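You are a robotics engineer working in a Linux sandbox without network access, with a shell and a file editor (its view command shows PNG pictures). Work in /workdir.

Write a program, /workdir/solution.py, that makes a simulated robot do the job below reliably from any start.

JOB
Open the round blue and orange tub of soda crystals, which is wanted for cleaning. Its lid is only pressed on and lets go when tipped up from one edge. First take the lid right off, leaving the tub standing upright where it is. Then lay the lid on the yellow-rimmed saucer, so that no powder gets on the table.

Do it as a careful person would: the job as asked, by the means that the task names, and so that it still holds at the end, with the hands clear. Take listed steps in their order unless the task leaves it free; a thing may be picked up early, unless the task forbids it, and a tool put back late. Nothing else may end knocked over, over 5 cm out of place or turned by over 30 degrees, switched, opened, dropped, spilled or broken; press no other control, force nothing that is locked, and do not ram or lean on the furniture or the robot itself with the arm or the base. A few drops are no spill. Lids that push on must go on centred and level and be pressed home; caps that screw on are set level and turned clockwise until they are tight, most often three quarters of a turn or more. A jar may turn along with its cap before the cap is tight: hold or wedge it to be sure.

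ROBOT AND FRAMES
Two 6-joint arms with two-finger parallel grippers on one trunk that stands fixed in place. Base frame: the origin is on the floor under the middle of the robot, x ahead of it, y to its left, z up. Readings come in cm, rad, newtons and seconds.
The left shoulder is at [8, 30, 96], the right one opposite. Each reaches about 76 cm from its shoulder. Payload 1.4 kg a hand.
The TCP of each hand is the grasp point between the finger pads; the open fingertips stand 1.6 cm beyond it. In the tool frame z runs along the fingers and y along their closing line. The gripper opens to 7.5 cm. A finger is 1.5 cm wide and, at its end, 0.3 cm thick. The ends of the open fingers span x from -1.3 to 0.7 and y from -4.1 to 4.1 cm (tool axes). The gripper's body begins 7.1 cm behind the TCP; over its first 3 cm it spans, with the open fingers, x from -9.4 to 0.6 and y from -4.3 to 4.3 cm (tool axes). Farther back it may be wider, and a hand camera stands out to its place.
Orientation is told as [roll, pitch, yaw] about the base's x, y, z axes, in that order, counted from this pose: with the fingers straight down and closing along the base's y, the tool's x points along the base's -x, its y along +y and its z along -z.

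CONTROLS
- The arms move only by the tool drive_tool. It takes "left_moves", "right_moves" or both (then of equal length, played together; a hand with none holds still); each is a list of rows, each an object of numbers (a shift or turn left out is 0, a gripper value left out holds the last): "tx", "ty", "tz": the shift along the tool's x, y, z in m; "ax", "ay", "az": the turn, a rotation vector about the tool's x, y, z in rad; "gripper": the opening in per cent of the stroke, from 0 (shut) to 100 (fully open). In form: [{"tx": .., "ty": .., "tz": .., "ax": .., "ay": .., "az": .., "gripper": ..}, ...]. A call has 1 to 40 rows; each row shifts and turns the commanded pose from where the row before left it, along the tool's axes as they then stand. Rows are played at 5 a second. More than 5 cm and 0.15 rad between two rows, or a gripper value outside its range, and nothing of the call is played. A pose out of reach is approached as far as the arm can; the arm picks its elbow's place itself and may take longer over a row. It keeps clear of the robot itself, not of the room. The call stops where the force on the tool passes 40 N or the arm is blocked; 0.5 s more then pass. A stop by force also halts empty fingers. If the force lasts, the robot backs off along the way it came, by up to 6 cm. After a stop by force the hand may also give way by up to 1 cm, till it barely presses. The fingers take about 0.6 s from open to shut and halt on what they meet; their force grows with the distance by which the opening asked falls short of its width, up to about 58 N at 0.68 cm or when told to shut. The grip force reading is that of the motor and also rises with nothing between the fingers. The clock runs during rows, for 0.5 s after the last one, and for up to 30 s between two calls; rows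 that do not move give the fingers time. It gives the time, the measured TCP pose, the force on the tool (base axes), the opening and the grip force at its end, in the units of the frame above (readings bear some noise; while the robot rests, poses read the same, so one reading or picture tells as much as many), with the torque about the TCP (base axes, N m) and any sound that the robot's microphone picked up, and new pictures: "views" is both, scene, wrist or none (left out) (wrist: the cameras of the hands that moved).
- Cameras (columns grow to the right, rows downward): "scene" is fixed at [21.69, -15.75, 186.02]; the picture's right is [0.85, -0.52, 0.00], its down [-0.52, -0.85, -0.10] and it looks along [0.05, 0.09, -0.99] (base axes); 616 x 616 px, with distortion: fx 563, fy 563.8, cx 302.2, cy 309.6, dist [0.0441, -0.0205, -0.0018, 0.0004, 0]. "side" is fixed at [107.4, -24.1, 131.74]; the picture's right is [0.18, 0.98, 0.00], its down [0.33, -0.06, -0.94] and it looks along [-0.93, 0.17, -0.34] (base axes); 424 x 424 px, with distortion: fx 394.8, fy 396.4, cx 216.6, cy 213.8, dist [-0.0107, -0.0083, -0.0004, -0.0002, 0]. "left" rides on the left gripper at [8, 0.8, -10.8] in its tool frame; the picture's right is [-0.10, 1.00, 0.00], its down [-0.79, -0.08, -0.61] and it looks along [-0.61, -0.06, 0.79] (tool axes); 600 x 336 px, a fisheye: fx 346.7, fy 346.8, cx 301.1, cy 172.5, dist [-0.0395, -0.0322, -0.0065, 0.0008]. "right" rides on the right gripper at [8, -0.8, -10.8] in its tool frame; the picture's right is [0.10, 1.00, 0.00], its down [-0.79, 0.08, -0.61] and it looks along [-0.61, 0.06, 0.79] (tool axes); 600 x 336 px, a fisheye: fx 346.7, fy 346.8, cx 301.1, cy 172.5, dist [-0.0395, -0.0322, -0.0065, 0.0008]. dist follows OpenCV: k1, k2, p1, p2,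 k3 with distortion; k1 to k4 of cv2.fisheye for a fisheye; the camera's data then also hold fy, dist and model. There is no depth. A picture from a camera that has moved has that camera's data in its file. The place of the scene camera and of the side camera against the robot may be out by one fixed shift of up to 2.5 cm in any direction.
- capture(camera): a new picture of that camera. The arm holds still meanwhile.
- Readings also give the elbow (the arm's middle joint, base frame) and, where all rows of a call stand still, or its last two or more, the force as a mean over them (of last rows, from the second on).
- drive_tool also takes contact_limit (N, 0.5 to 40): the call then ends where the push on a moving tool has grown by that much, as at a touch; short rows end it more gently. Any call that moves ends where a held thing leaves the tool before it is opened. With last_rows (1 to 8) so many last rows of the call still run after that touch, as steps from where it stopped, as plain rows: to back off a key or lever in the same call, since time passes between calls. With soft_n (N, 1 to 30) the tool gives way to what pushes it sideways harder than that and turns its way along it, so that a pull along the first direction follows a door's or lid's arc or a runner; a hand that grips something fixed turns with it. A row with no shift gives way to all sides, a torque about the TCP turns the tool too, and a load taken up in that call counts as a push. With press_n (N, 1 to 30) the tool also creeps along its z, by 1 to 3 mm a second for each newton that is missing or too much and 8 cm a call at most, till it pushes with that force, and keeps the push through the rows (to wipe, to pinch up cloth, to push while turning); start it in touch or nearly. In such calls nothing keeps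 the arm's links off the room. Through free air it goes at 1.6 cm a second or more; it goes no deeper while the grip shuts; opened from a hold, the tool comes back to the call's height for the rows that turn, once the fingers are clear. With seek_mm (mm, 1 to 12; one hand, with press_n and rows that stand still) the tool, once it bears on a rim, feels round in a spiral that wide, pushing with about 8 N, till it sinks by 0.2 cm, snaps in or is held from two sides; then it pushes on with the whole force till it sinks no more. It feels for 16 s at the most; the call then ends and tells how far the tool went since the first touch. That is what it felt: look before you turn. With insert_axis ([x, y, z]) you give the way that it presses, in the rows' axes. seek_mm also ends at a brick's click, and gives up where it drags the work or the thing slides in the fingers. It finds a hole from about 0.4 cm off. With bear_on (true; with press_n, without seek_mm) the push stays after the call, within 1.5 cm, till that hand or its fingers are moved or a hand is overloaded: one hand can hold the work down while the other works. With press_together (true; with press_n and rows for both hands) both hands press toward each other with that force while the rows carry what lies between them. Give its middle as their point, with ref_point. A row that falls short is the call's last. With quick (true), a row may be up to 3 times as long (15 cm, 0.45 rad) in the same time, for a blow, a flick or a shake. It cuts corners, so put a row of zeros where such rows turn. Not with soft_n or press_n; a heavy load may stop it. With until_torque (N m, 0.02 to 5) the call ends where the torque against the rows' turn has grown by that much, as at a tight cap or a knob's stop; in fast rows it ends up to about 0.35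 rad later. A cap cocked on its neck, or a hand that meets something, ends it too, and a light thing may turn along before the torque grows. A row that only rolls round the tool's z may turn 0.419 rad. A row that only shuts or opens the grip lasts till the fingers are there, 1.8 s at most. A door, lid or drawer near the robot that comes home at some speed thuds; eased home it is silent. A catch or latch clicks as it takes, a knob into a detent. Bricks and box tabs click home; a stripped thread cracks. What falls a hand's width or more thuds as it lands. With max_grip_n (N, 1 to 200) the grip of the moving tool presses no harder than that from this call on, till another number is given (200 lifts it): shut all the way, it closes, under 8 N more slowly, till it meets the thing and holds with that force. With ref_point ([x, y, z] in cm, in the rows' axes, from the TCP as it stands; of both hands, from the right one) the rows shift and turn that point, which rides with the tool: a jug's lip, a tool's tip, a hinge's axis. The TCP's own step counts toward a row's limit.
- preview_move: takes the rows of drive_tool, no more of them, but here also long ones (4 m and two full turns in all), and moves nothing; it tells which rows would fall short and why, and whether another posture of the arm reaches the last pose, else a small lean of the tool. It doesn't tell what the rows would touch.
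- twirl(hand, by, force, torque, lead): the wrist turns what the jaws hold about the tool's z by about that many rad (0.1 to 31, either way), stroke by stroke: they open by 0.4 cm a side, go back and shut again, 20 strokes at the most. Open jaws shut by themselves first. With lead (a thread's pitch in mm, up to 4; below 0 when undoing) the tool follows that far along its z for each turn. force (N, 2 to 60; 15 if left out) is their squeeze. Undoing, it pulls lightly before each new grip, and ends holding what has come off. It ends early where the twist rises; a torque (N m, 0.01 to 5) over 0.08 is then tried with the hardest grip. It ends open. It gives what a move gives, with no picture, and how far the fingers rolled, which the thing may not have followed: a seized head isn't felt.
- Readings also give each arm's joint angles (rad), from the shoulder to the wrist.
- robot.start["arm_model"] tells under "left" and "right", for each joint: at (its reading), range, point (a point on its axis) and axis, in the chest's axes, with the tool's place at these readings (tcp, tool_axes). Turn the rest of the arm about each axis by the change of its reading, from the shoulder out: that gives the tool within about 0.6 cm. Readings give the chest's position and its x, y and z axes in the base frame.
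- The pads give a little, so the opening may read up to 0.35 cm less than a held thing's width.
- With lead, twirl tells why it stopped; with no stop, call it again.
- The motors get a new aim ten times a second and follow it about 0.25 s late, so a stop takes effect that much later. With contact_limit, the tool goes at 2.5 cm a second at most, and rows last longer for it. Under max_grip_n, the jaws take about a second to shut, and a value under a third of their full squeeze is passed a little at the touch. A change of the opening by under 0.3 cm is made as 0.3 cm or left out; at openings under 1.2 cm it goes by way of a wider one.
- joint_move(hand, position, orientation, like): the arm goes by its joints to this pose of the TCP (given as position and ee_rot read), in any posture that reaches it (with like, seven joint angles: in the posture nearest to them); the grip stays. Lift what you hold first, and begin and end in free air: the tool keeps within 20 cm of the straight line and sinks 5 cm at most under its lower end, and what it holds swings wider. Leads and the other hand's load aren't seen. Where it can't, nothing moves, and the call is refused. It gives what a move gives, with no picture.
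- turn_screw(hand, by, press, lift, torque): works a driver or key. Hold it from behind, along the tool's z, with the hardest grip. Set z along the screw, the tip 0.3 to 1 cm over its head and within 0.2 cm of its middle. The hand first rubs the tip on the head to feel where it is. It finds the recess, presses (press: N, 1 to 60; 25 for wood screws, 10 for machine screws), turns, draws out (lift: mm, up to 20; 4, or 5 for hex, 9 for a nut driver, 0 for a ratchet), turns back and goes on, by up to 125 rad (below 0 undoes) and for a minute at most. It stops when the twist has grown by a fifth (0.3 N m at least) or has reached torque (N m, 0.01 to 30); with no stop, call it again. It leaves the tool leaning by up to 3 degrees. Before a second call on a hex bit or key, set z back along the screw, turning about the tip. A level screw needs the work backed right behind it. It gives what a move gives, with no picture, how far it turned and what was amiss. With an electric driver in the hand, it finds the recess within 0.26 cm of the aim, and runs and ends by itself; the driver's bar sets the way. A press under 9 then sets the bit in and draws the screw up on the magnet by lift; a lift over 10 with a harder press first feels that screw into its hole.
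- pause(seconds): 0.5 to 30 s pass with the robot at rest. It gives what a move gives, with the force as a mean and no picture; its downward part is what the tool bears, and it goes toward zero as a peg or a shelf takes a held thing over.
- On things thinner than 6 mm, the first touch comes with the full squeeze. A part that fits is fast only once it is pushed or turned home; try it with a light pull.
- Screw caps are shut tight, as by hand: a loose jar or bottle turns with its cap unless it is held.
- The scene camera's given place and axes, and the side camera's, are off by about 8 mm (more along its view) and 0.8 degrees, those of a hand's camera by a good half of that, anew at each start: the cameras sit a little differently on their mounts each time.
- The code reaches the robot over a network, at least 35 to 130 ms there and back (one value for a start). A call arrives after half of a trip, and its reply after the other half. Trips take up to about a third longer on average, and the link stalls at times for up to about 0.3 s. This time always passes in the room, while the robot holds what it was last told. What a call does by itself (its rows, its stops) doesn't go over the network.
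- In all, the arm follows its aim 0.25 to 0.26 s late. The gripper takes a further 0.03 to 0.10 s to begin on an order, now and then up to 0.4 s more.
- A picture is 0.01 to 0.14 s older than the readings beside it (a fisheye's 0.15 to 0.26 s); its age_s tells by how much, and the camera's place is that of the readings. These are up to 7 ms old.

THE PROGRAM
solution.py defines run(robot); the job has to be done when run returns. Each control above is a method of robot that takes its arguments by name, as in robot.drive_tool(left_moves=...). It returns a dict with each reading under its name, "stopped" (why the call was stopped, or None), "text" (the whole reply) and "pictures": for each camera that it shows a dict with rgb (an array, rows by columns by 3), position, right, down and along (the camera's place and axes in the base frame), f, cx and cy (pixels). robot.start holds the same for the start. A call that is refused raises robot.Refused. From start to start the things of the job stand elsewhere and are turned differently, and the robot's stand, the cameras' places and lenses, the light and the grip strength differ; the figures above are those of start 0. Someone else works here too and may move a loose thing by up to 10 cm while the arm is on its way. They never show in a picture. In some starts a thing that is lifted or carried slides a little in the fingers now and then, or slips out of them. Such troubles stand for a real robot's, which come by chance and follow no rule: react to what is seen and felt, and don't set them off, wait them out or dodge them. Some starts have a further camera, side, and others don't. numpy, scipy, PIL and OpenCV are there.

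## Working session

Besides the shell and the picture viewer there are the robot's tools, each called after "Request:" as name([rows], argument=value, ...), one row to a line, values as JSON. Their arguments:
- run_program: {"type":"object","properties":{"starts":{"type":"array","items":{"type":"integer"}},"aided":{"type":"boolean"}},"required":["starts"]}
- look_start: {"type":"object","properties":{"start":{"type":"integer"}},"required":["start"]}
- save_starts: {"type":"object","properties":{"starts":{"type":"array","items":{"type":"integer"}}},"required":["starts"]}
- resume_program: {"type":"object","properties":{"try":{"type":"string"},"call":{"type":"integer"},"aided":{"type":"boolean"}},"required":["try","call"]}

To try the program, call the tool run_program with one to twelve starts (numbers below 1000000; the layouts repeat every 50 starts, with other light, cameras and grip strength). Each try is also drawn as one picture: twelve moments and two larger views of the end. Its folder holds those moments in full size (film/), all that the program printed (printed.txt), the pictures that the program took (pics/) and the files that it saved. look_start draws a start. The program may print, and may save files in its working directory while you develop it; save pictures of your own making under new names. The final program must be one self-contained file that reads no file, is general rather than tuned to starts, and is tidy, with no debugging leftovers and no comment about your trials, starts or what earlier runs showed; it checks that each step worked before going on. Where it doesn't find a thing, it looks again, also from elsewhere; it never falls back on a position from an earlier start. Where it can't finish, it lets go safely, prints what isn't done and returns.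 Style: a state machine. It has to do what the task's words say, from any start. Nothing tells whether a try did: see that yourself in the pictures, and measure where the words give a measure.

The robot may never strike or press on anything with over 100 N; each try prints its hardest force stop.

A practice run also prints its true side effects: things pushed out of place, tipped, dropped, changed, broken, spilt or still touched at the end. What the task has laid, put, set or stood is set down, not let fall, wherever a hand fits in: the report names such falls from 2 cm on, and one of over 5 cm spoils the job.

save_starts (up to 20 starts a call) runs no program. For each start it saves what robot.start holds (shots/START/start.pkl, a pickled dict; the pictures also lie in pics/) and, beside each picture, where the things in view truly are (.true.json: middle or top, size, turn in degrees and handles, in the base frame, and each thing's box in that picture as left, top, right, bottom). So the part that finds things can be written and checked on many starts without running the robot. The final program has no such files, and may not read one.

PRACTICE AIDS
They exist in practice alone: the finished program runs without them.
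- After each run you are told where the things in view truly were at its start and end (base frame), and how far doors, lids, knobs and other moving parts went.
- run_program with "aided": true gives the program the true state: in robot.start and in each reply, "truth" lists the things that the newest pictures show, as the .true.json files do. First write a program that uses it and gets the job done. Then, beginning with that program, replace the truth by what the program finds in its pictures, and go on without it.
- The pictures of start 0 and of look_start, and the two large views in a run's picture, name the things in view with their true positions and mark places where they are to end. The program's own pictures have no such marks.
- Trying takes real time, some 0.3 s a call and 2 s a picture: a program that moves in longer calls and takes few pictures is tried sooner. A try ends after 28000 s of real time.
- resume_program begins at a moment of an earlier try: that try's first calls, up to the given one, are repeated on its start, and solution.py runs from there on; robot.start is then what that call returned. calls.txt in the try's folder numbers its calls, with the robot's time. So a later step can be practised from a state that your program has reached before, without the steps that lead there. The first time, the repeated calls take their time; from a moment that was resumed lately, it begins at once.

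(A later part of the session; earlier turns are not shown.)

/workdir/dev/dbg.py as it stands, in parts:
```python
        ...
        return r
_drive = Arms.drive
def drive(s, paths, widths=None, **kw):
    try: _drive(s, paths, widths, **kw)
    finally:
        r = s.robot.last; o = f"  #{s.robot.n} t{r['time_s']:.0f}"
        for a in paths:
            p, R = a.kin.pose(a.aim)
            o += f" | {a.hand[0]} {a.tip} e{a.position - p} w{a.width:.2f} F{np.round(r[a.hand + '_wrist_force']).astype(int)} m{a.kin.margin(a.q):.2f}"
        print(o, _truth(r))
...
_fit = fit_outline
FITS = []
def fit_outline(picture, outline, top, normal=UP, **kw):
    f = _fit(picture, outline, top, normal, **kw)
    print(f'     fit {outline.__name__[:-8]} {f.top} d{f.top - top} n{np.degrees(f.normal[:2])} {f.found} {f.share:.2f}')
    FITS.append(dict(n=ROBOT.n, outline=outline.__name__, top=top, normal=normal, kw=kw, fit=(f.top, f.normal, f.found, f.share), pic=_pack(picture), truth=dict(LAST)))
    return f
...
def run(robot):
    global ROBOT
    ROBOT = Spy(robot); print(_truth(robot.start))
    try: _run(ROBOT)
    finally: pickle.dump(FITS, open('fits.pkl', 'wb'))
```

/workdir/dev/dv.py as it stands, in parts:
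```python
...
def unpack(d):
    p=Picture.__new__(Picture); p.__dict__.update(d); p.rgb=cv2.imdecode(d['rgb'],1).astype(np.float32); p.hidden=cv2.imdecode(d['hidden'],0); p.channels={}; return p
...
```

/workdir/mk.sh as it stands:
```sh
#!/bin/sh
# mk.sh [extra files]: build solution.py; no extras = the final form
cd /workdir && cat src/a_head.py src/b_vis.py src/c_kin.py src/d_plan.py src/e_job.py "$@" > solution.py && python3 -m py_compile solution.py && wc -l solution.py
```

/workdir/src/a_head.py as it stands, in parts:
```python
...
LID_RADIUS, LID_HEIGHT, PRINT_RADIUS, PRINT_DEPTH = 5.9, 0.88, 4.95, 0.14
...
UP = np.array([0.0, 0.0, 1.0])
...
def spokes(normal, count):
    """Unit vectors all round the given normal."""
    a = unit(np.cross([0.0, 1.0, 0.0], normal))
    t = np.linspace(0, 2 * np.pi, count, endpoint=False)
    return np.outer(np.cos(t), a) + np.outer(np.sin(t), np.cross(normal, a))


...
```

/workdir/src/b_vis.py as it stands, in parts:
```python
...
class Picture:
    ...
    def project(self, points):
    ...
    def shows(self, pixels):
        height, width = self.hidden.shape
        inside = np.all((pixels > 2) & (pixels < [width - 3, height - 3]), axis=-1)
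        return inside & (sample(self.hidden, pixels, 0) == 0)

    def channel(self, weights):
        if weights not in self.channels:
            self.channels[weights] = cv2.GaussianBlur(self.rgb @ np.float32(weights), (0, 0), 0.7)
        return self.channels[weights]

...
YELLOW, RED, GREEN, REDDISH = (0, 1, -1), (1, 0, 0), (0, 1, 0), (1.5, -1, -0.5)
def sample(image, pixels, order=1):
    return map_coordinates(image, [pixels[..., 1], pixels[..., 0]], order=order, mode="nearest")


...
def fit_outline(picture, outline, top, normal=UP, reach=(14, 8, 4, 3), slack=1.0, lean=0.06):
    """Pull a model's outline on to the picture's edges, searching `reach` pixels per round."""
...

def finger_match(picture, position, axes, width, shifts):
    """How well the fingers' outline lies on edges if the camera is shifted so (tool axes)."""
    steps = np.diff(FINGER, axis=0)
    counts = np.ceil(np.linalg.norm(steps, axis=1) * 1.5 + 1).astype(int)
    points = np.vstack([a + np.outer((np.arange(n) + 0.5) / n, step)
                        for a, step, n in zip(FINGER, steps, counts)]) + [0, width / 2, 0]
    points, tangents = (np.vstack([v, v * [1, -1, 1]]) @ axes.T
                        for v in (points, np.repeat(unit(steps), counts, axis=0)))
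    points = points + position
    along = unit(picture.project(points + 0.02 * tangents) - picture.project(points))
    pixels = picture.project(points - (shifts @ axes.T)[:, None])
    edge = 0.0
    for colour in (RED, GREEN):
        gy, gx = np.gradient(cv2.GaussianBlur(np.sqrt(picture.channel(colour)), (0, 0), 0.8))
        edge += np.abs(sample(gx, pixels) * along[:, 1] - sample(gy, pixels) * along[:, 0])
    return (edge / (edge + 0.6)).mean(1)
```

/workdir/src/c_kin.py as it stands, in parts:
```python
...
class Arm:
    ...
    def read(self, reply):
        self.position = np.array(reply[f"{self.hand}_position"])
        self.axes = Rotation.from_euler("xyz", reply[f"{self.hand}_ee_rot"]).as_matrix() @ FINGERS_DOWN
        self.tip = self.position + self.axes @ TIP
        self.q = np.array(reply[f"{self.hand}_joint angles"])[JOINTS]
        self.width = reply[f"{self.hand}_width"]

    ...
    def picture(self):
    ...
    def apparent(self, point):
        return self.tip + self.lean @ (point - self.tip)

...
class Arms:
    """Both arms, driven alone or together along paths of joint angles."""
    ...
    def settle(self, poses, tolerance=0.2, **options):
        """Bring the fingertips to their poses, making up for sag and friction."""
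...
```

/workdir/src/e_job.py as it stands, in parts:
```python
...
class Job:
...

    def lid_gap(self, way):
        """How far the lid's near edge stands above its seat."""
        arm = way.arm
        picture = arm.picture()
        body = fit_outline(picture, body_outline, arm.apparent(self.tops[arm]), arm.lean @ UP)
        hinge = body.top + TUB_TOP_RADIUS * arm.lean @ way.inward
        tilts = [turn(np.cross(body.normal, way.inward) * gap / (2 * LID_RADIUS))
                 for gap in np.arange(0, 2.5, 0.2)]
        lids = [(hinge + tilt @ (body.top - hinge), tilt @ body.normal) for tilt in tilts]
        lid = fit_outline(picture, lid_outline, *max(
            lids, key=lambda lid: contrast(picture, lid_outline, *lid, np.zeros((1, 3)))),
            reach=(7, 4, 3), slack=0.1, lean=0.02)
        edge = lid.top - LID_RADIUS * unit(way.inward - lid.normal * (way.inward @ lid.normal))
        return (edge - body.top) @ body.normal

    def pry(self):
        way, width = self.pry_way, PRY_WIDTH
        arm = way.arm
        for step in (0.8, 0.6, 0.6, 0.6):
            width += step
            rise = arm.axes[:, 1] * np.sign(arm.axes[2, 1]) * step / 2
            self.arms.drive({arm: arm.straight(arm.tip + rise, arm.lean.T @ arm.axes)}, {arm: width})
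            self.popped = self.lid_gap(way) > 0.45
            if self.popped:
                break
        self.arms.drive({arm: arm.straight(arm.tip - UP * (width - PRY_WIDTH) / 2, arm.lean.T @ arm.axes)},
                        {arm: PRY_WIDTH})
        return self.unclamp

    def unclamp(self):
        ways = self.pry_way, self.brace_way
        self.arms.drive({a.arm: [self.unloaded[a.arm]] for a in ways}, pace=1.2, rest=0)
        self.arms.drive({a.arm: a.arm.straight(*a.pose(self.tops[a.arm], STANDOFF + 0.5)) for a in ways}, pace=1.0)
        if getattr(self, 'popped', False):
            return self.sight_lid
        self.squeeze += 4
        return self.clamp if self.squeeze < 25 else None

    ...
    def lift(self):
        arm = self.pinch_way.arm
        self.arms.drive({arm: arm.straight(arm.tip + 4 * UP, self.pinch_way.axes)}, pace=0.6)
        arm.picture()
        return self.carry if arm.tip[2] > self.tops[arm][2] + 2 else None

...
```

View /workdir/v/a.png

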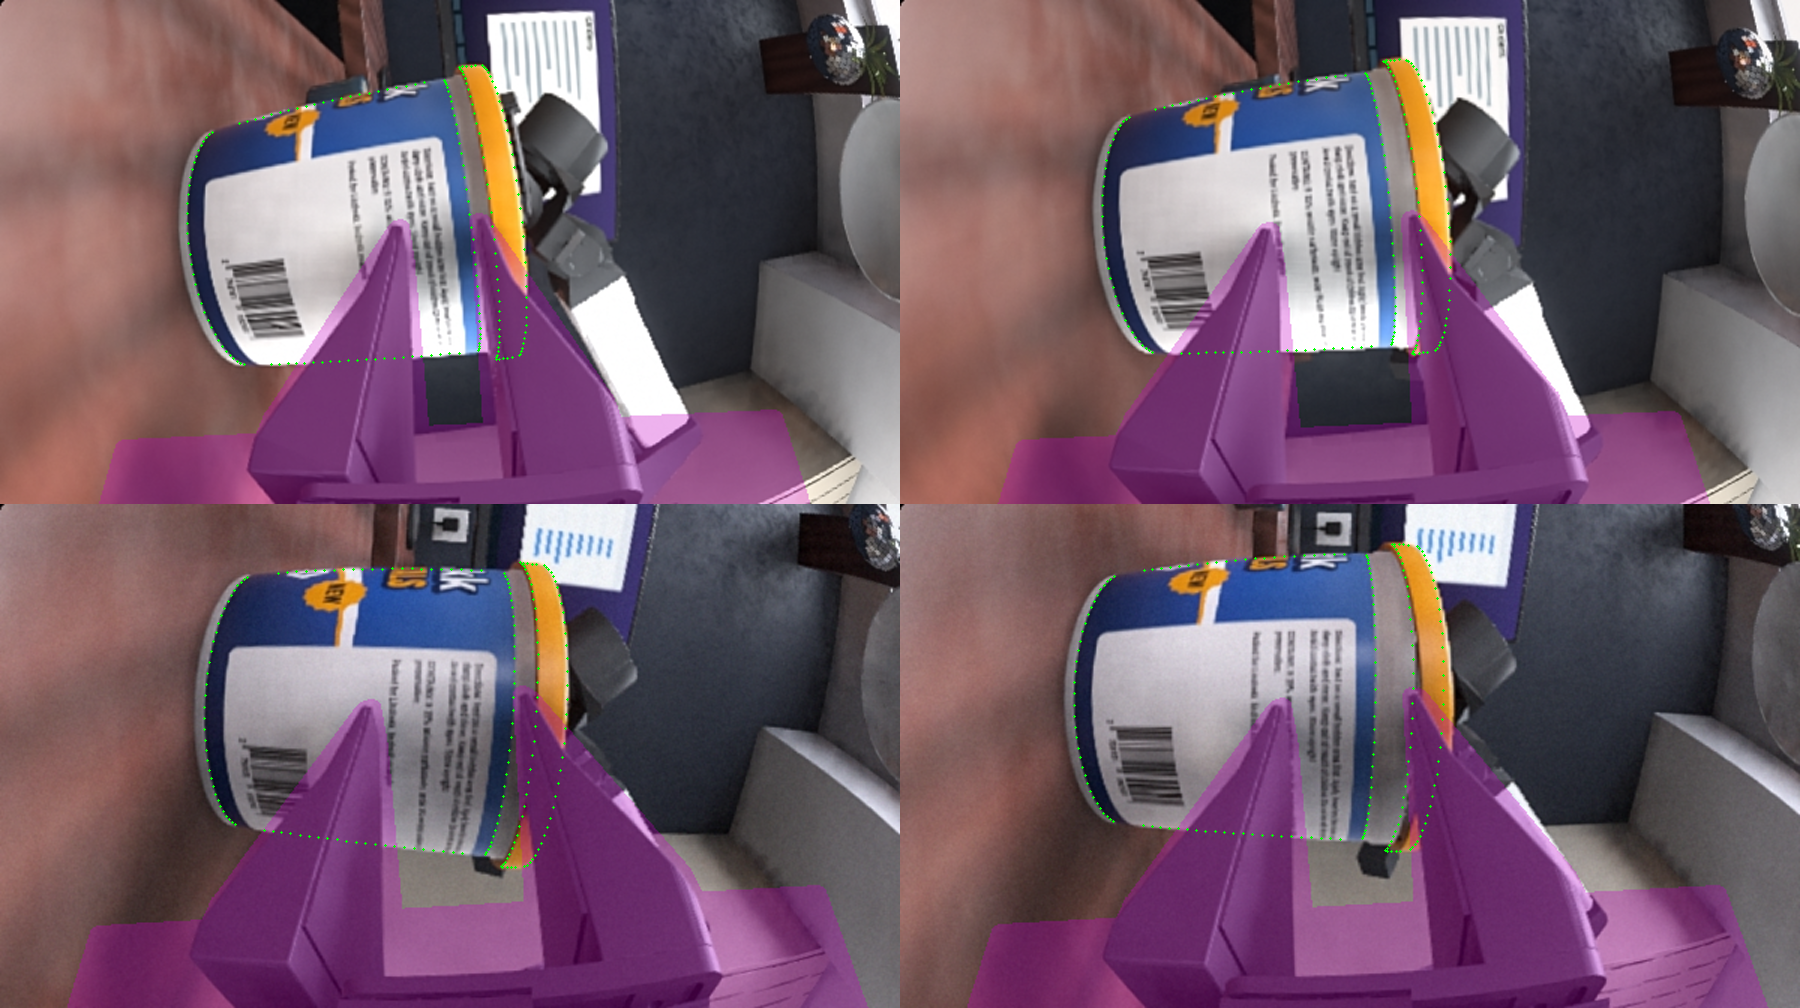

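```bash
cd /workdir && python3 - <<'E'
p='src/b_vis.py'; s=open(p).read()
s=s.replace('''def finger_match(''','''def lid_rise(picture, body):
    """How far the skirt on the camera's side stands above its seat on this tub; nan if unseen."""
    rays = spokes(body.normal, 120)
    rays = rays[rays @ (picture.position - body.top) > LID_RADIUS + 3]
    rises = np.arange(-0.4, 3.0, 0.04)
    skirt = body.top + LID_RADIUS * rays[:, None] + np.outer(rises - LID_HEIGHT, body.normal)
    pixels = picture.project(skirt)
    yellow, seen = sample(picture.channel(YELLOW), pixels), picture.shows(pixels)
    step = (yellow[:, 4:] - yellow[:, :-4]) * np.minimum.accumulate(seen, axis=1)[:, 4:]
    sharp = step.max(1) > max(12, 0.4 * step.max())
    return np.median(rises[2:-2][step.argmax(1)[sharp]]) if sharp.sum() > 4 else np.nan


def finger_match(''')
open(p,'w').write(s)
E
cat > dev/t14.py <<'E'
exec(open('dev/dv.py').read())
for r in sys.argv[1:]:
    for f in pickle.load(open(f'runs/{r}/fits.pkl','rb')):
        if f['outline'] not in ('body_outline','tub_outline'): continue
        p=unpack(f['pic']); t0=time.time()
        b=fit_outline(p,body_outline,f['top'],f['normal'])
        print(f['n'],f['outline'],f['truth']['lid']['centre'][2],f['truth']['lid']['tilt'],f['truth']['soda crystals tub']['tilt'],b.found,f'{b.share:.2f} rise {lid_rise(p,b):.2f} eye {(p.position-b.top)@b.normal:.1f}')
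E
python3 dev/t14.py 016_start19 016_start7
```

```text
2 tub_outline 99.2 0 0 64 0.80 rise 1.36 eye 11.5
3 tub_outline 99.2 0 0 39 0.81 rise -0.20 eye 8.2
5 tub_outline 99.2 0 0 69 0.86 rise -0.04 eye 9.5
6 tub_outline 99.2 0 0 86 0.91 rise 0.04 eye 7.1
9 tub_outline 99.2 0 0 76 0.85 rise -0.00 eye -2.8
11 tub_outline 99.2 0 0 56 0.65 rise nan eye -3.7
13 tub_outline 99.2 0 0 34 0.67 rise 0.02 eye 2.4
16 tub_outline 99.2 0 0 33 0.56 rise -0.02 eye 1.6
26 body_outline 99.2 0 0 52 0.63 rise 2.82 eye -2.8
28 body_outline 99.2 0 0 80 0.80 rise -0.00 eye -2.9
30 body_outline 99.2 0 0 79 0.79 rise -0.00 eye -3.2
32 body_outline 99.4 1 0 81 0.80 rise 0.16 eye -3.2
37 tub_outline 99.3 0 0 67 0.83 rise -0.00 eye 9.6
40 tub_outline 99.3 0 0 87 0.89 rise 0.16 eye 4.2
2 tub_outline 99.2 0 0 76 0.94 rise 1.64 eye 9.2
3 tub_outline 99.2 0 0 73 0.95 rise -0.00 eye 6.0
5 tub_outline 99.2 0 0 72 0.89 rise -0.04 eye 9.2
6 tub_outline 99.2 0 0 54 0.95 rise 0.04 eye 7.2
9 tub_outline 99.2 0 0 90 0.89 rise -0.00 eye -3.6
13 tub_outline 99.2 0 0 74 0.84 rise -0.00 eye -3.7
15 tub_outline 99.2 0 0 43 0.88 rise 1.08 eye 1.4
19 tub_outline 99.2 0 0 46 0.84 rise 0.58 eye 1.3
29 body_outline 99.2 0 0 85 0.87 rise -0.00 eye -3.3
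31 body_outline 99.2 0 0 82 0.85 rise -0.00 eye -3.6
33 body_outline 99.2 0 0 80 0.82 rise -0.04 eye -3.9
35 body_outline 99.2 0 0 80 0.83 rise -0.04 eye -4.1
39 tub_outline 99.2 0 0 76 0.84 rise -0.00 eye -3.5
41 tub_outline 99.2 0 0 49 0.86 rise 0.84 eye 0.7
53 body_outline 99.2 0 0 81 0.87 rise -0.00 eye -3.5
55 body_outline 99.2 0 0 84 0.87 rise -0.00 eye -3.7
57 body_outline 99.2 0 0 83 0.86 rise -0.00 eye -3.9
59 body_outline 99.2 0 0 82 0.84 rise -0.00 eye -4.1
63 tub_outline 99.2 0 0 85 0.88 rise -0.00 eye -3.5
65 tub_outline 99.2 0 0 48 0.87 rise -0.00 eye 1.5
77 body_outline 99.2 0 0 80 0.87 rise -0.00 eye -3.4
79 body_outline 99.2 0 0 84 0.86 rise -0.00 eye -3.5
81 body_outline 99.2 0 0 80 0.83 rise -0.00 eye -3.8
83 body_outline 99.2 0 0 81 0.84 rise -0.04 eye -4.0
87 tub_outline 99.2 0 0 81 0.84 rise -0.00 eye -3.4
89 tub_outline 99.2 0 0 47 0.85 rise 0.02 eye 1.8
100 body_outline 99.2 0 0 81 0.86 rise -0.00 eye -3.4
102 body_outline 99.4 0 0 85 0.86 rise 0.12 eye -3.3
104 body_outline 99.6 4 0 85 0.87 rise 0.48 eye -3.1
109 tub_outline 99.3 0 0 75 0.93 rise 1.52 eye 8.3
112 tub_outline 99.3 0 0 61 0.97 rise 0.12 eye 0.8
114 tub_outline 99.3 0 0 61 0.94 rise 0.12 eye -0.4
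```

```bash
cd /workdir && sed -i "s/b=fit_outline(p,body_outline,f\['top'\],f\['normal'\])/w=fit_outline(p,tub_outline,f['top'],f['normal']); b=fit_outline(p,body_outline,w.top,w.normal,reach=(6,3),slack=0.3,lean=0.02); print(f'{w.share:.2f}',end=' ')/" dev/t14.py && python3 dev/t14.py 016_start19 016_start7 | awk '{print $2,$3,$4,$5,"whole",$1,"body",$7,$8,$9,$10,$12}' | paste - - | column -t
```

```text
bash: column: command not found
```

```bash
cd /workdir && python3 dev/t14.py 016_start19 016_start7 | awk '{print $2,substr($3,1,1),$4,$5,"whole",$1,"body",$7,$8,$9,$10,$12}' | paste - -
```

```text
2 t 99.2 0 whole 0.94 body 63 0.79 rise -0.08 12.3	3 t 99.2 0 whole 0.89 body 40 0.83 rise -0.00 8.8
5 t 99.2 0 whole 0.93 body 66 0.82 rise -0.00 9.7	6 t 99.2 0 whole 0.90 body 85 0.90 rise 0.04 7.1
9 t 99.2 0 whole 0.90 body 75 0.84 rise -0.00 -2.8	11 t 99.2 0 whole 0.89 body 69 0.81 rise -0.00 -2.9
13 t 99.2 0 whole 0.90 body 43 0.81 rise -0.00 1.9	16 t 99.2 0 whole 0.81 body 48 0.80 rise -0.00 1.4
26 b 99.2 0 whole 0.87 body 64 0.74 rise -0.00 -2.8	28 b 99.2 0 whole 0.87 body 80 0.80 rise -0.00 -2.9
30 b 99.2 0 whole 0.86 body 79 0.79 rise -0.00 -3.2	32 b 99.4 1 whole 0.67 body 81 0.80 rise 0.16 -3.2
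37 t 99.3 0 whole 0.85 body 67 0.83 rise 0.08 9.9	40 t 99.3 0 whole 0.82 body 87 0.89 rise 0.16 4.2
2 t 99.2 0 whole 0.98 body 77 0.95 rise 1.60 9.2	3 t 99.2 0 whole 0.85 body 63 0.84 rise 0.04 6.2
5 t 99.2 0 whole 0.97 body 72 0.89 rise -0.04 9.2	6 t 99.2 0 whole 0.85 body 53 0.93 rise 0.04 7.1
9 t 99.2 0 whole 0.91 body 90 0.89 rise -0.00 -3.6	13 t 99.2 0 whole 0.87 body 75 0.85 rise -0.00 -3.8
15 t 99.2 0 whole 0.86 body 42 0.88 rise 1.36 2.3	19 t 99.2 0 whole 0.80 body 46 0.84 rise 1.16 1.3
29 b 99.2 0 whole 0.90 body 85 0.87 rise -0.00 -3.3	31 b 99.2 0 whole 0.88 body 82 0.85 rise -0.00 -3.6
33 b 99.2 0 whole 0.85 body 80 0.82 rise -0.04 -3.9	35 b 99.2 0 whole 0.86 body 80 0.83 rise -0.04 -4.1
39 t 99.2 0 whole 0.89 body 77 0.86 rise -0.00 -3.5	41 t 99.2 0 whole 0.83 body 49 0.89 rise 1.20 1.7
53 b 99.2 0 whole 0.89 body 81 0.87 rise -0.00 -3.6	55 b 99.2 0 whole 0.89 body 84 0.87 rise -0.00 -3.7
57 b 99.2 0 whole 0.89 body 82 0.85 rise -0.00 -3.9	59 b 99.2 0 whole 0.87 body 82 0.84 rise -0.00 -4.1
63 t 99.2 0 whole 0.90 body 84 0.87 rise -0.00 -3.5	65 t 99.2 0 whole 0.84 body 48 0.87 rise -0.00 1.5
77 b 99.2 0 whole 0.89 body 80 0.87 rise -0.00 -3.4	79 b 99.2 0 whole 0.89 body 84 0.86 rise -0.00 -3.6
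81 b 99.2 0 whole 0.86 body 80 0.83 rise -0.00 -3.8	83 b 99.2 0 whole 0.86 body 81 0.84 rise -0.00 -4.0
87 t 99.2 0 whole 0.89 body 81 0.84 rise -0.00 -3.4	89 t 99.2 0 whole 0.83 body 47 0.85 rise 0.60 1.7
100 b 99.2 0 whole 0.88 body 81 0.86 rise -0.00 -3.4	102 b 99.4 0 whole 0.70 body 85 0.86 rise 0.12 -3.3
104 b 99.6 4 whole 0.59 body 85 0.87 rise 0.48 -3.0	109 t 99.3 0 whole 0.96 body 75 0.93 rise 1.48 8.2
112 t 99.3 0 whole 0.79 body 61 0.97 rise 0.12 0.8	114 t 99.3 0 whole 0.77 body 61 0.94 rise 0.12 -0.4
```

```bash
cd /workdir && python3 - <<'E'
p='src/b_vis.py'; s=open(p).read()
s=s.replace('''    sharp = step.max(1) > max(12, 0.4 * step.max())
    return np.median(rises[2:-2][step.argmax(1)[sharp]]) if sharp.sum() > 4 else np.nan''','''    sharp = step.max(1) > max(12, 0.4 * step.max())
    lowest = (step * np.exp(-rises[2:-2])).argmax(1)
    return np.median(rises[2:-2][lowest[sharp]]) if sharp.sum() > 4 else np.nan''')
open(p,'w').write(s)
p='src/e_job.py'; s=open(p).read()
a=s.index("    def lid_gap"); b=s.index("    def pry(")
s=s[:a]+'''    def lid_gap(self, way):
        """How far the lid's near edge stands above its seat."""
        arm = way.arm
        picture = arm.picture()
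        tub = fit_outline(picture, tub_outline, arm.apparent(self.tops[arm]), arm.lean @ UP)
        body = fit_outline(picture, body_outline, tub.top, tub.normal, (6, 3), 0.3, 0.02)
        return lid_rise(picture, body) if body.share > 0.6 else np.nan

'''+s[b:]
s=s.replace('''            self.popped = self.lid_gap(way) > 0.45
            if self.popped:
                break''','''            gap = self.lid_gap(way)
            self.popped = gap > 0.1
            if gap > 0.3:
                break''')
s=s.replace("self.squeeze += 4\n        return self.clamp if self.squeeze < 25 else None","self.squeeze += 5\n        return self.clamp if self.squeeze < 29 else None")
s=s.replace("return self.carry if arm.tip[2] > self.tops[arm][2] + 2 else None","self.arms.settle({arm: (arm.tip + 2 * UP, self.pinch_way.axes)}, pace=0.6)\n        arm.picture()\n        return self.carry")
open(p,'w').write(s)
p='dev/dbg.py'; s=open(p).read()
s=s.replace('''    try: _drive(s, paths, widths, **kw)
    finally:
''','''    before = {a: (a.aim.copy(), a.q.copy()) for a in paths}
    try: _drive(s, paths, widths, **kw)
    finally:
        for a in paths: JL.append(dict(n=s.robot.n, hand=a.hand, aim0=before[a][0], q0=before[a][1], aim=a.aim.copy(), q=a.q.copy(), path=np.array(paths[a]), F=s.robot.last[a.hand + '_wrist_force']))
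''')
s=s.replace("_drive = Arms.drive","JL = []\n_drive = Arms.drive")
s=s.replace("finally: pickle.dump(FITS, open('fits.pkl', 'wb'))","finally: pickle.dump(FITS, open('fits.pkl', 'wb')); pickle.dump(JL, open('joints.pkl', 'wb'))")
s=s.replace("def fit_outline(picture, outline, top, normal=UP, **kw):\n    f = _fit(picture, outline, top, normal, **kw)","def fit_outline(picture, outline, top, normal=UP, *aa, **kw):\n    f = _fit(picture, outline, top, normal, *aa, **kw)")
open(p,'w').write(s)
E
./mk.sh dev/dbg.py; python3 dev/t14.py 016_start19 016_start7 | awk '{printf "%s:%s ", $2,$10}'
```

```text
983 solution.py
2:-0.12 3:-0.00 5:-0.00 6:-0.00 9:-0.00 11:-0.00 13:-0.00 16:-0.00 26:-0.00 28:-0.00 30:-0.00 32:0.16 37:0.04 40:0.12 2:0.08 3:-0.00 5:-0.08 6:0.04 9:-0.04 13:-0.04 15:-0.00 19:-0.00 29:-0.00 31:-0.04 33:-0.04 35:-0.04 39:-0.00 41:-0.00 53:-0.04 55:-0.04 57:-0.04 59:-0.04 63:-0.04 65:-0.00 77:-0.04 79:-0.04 81:-0.04 83:-0.04 87:-0.04 89:-0.00 100:-0.04 102:0.12 104:0.48 109:0.04 112:0.12 114:0.12 
```

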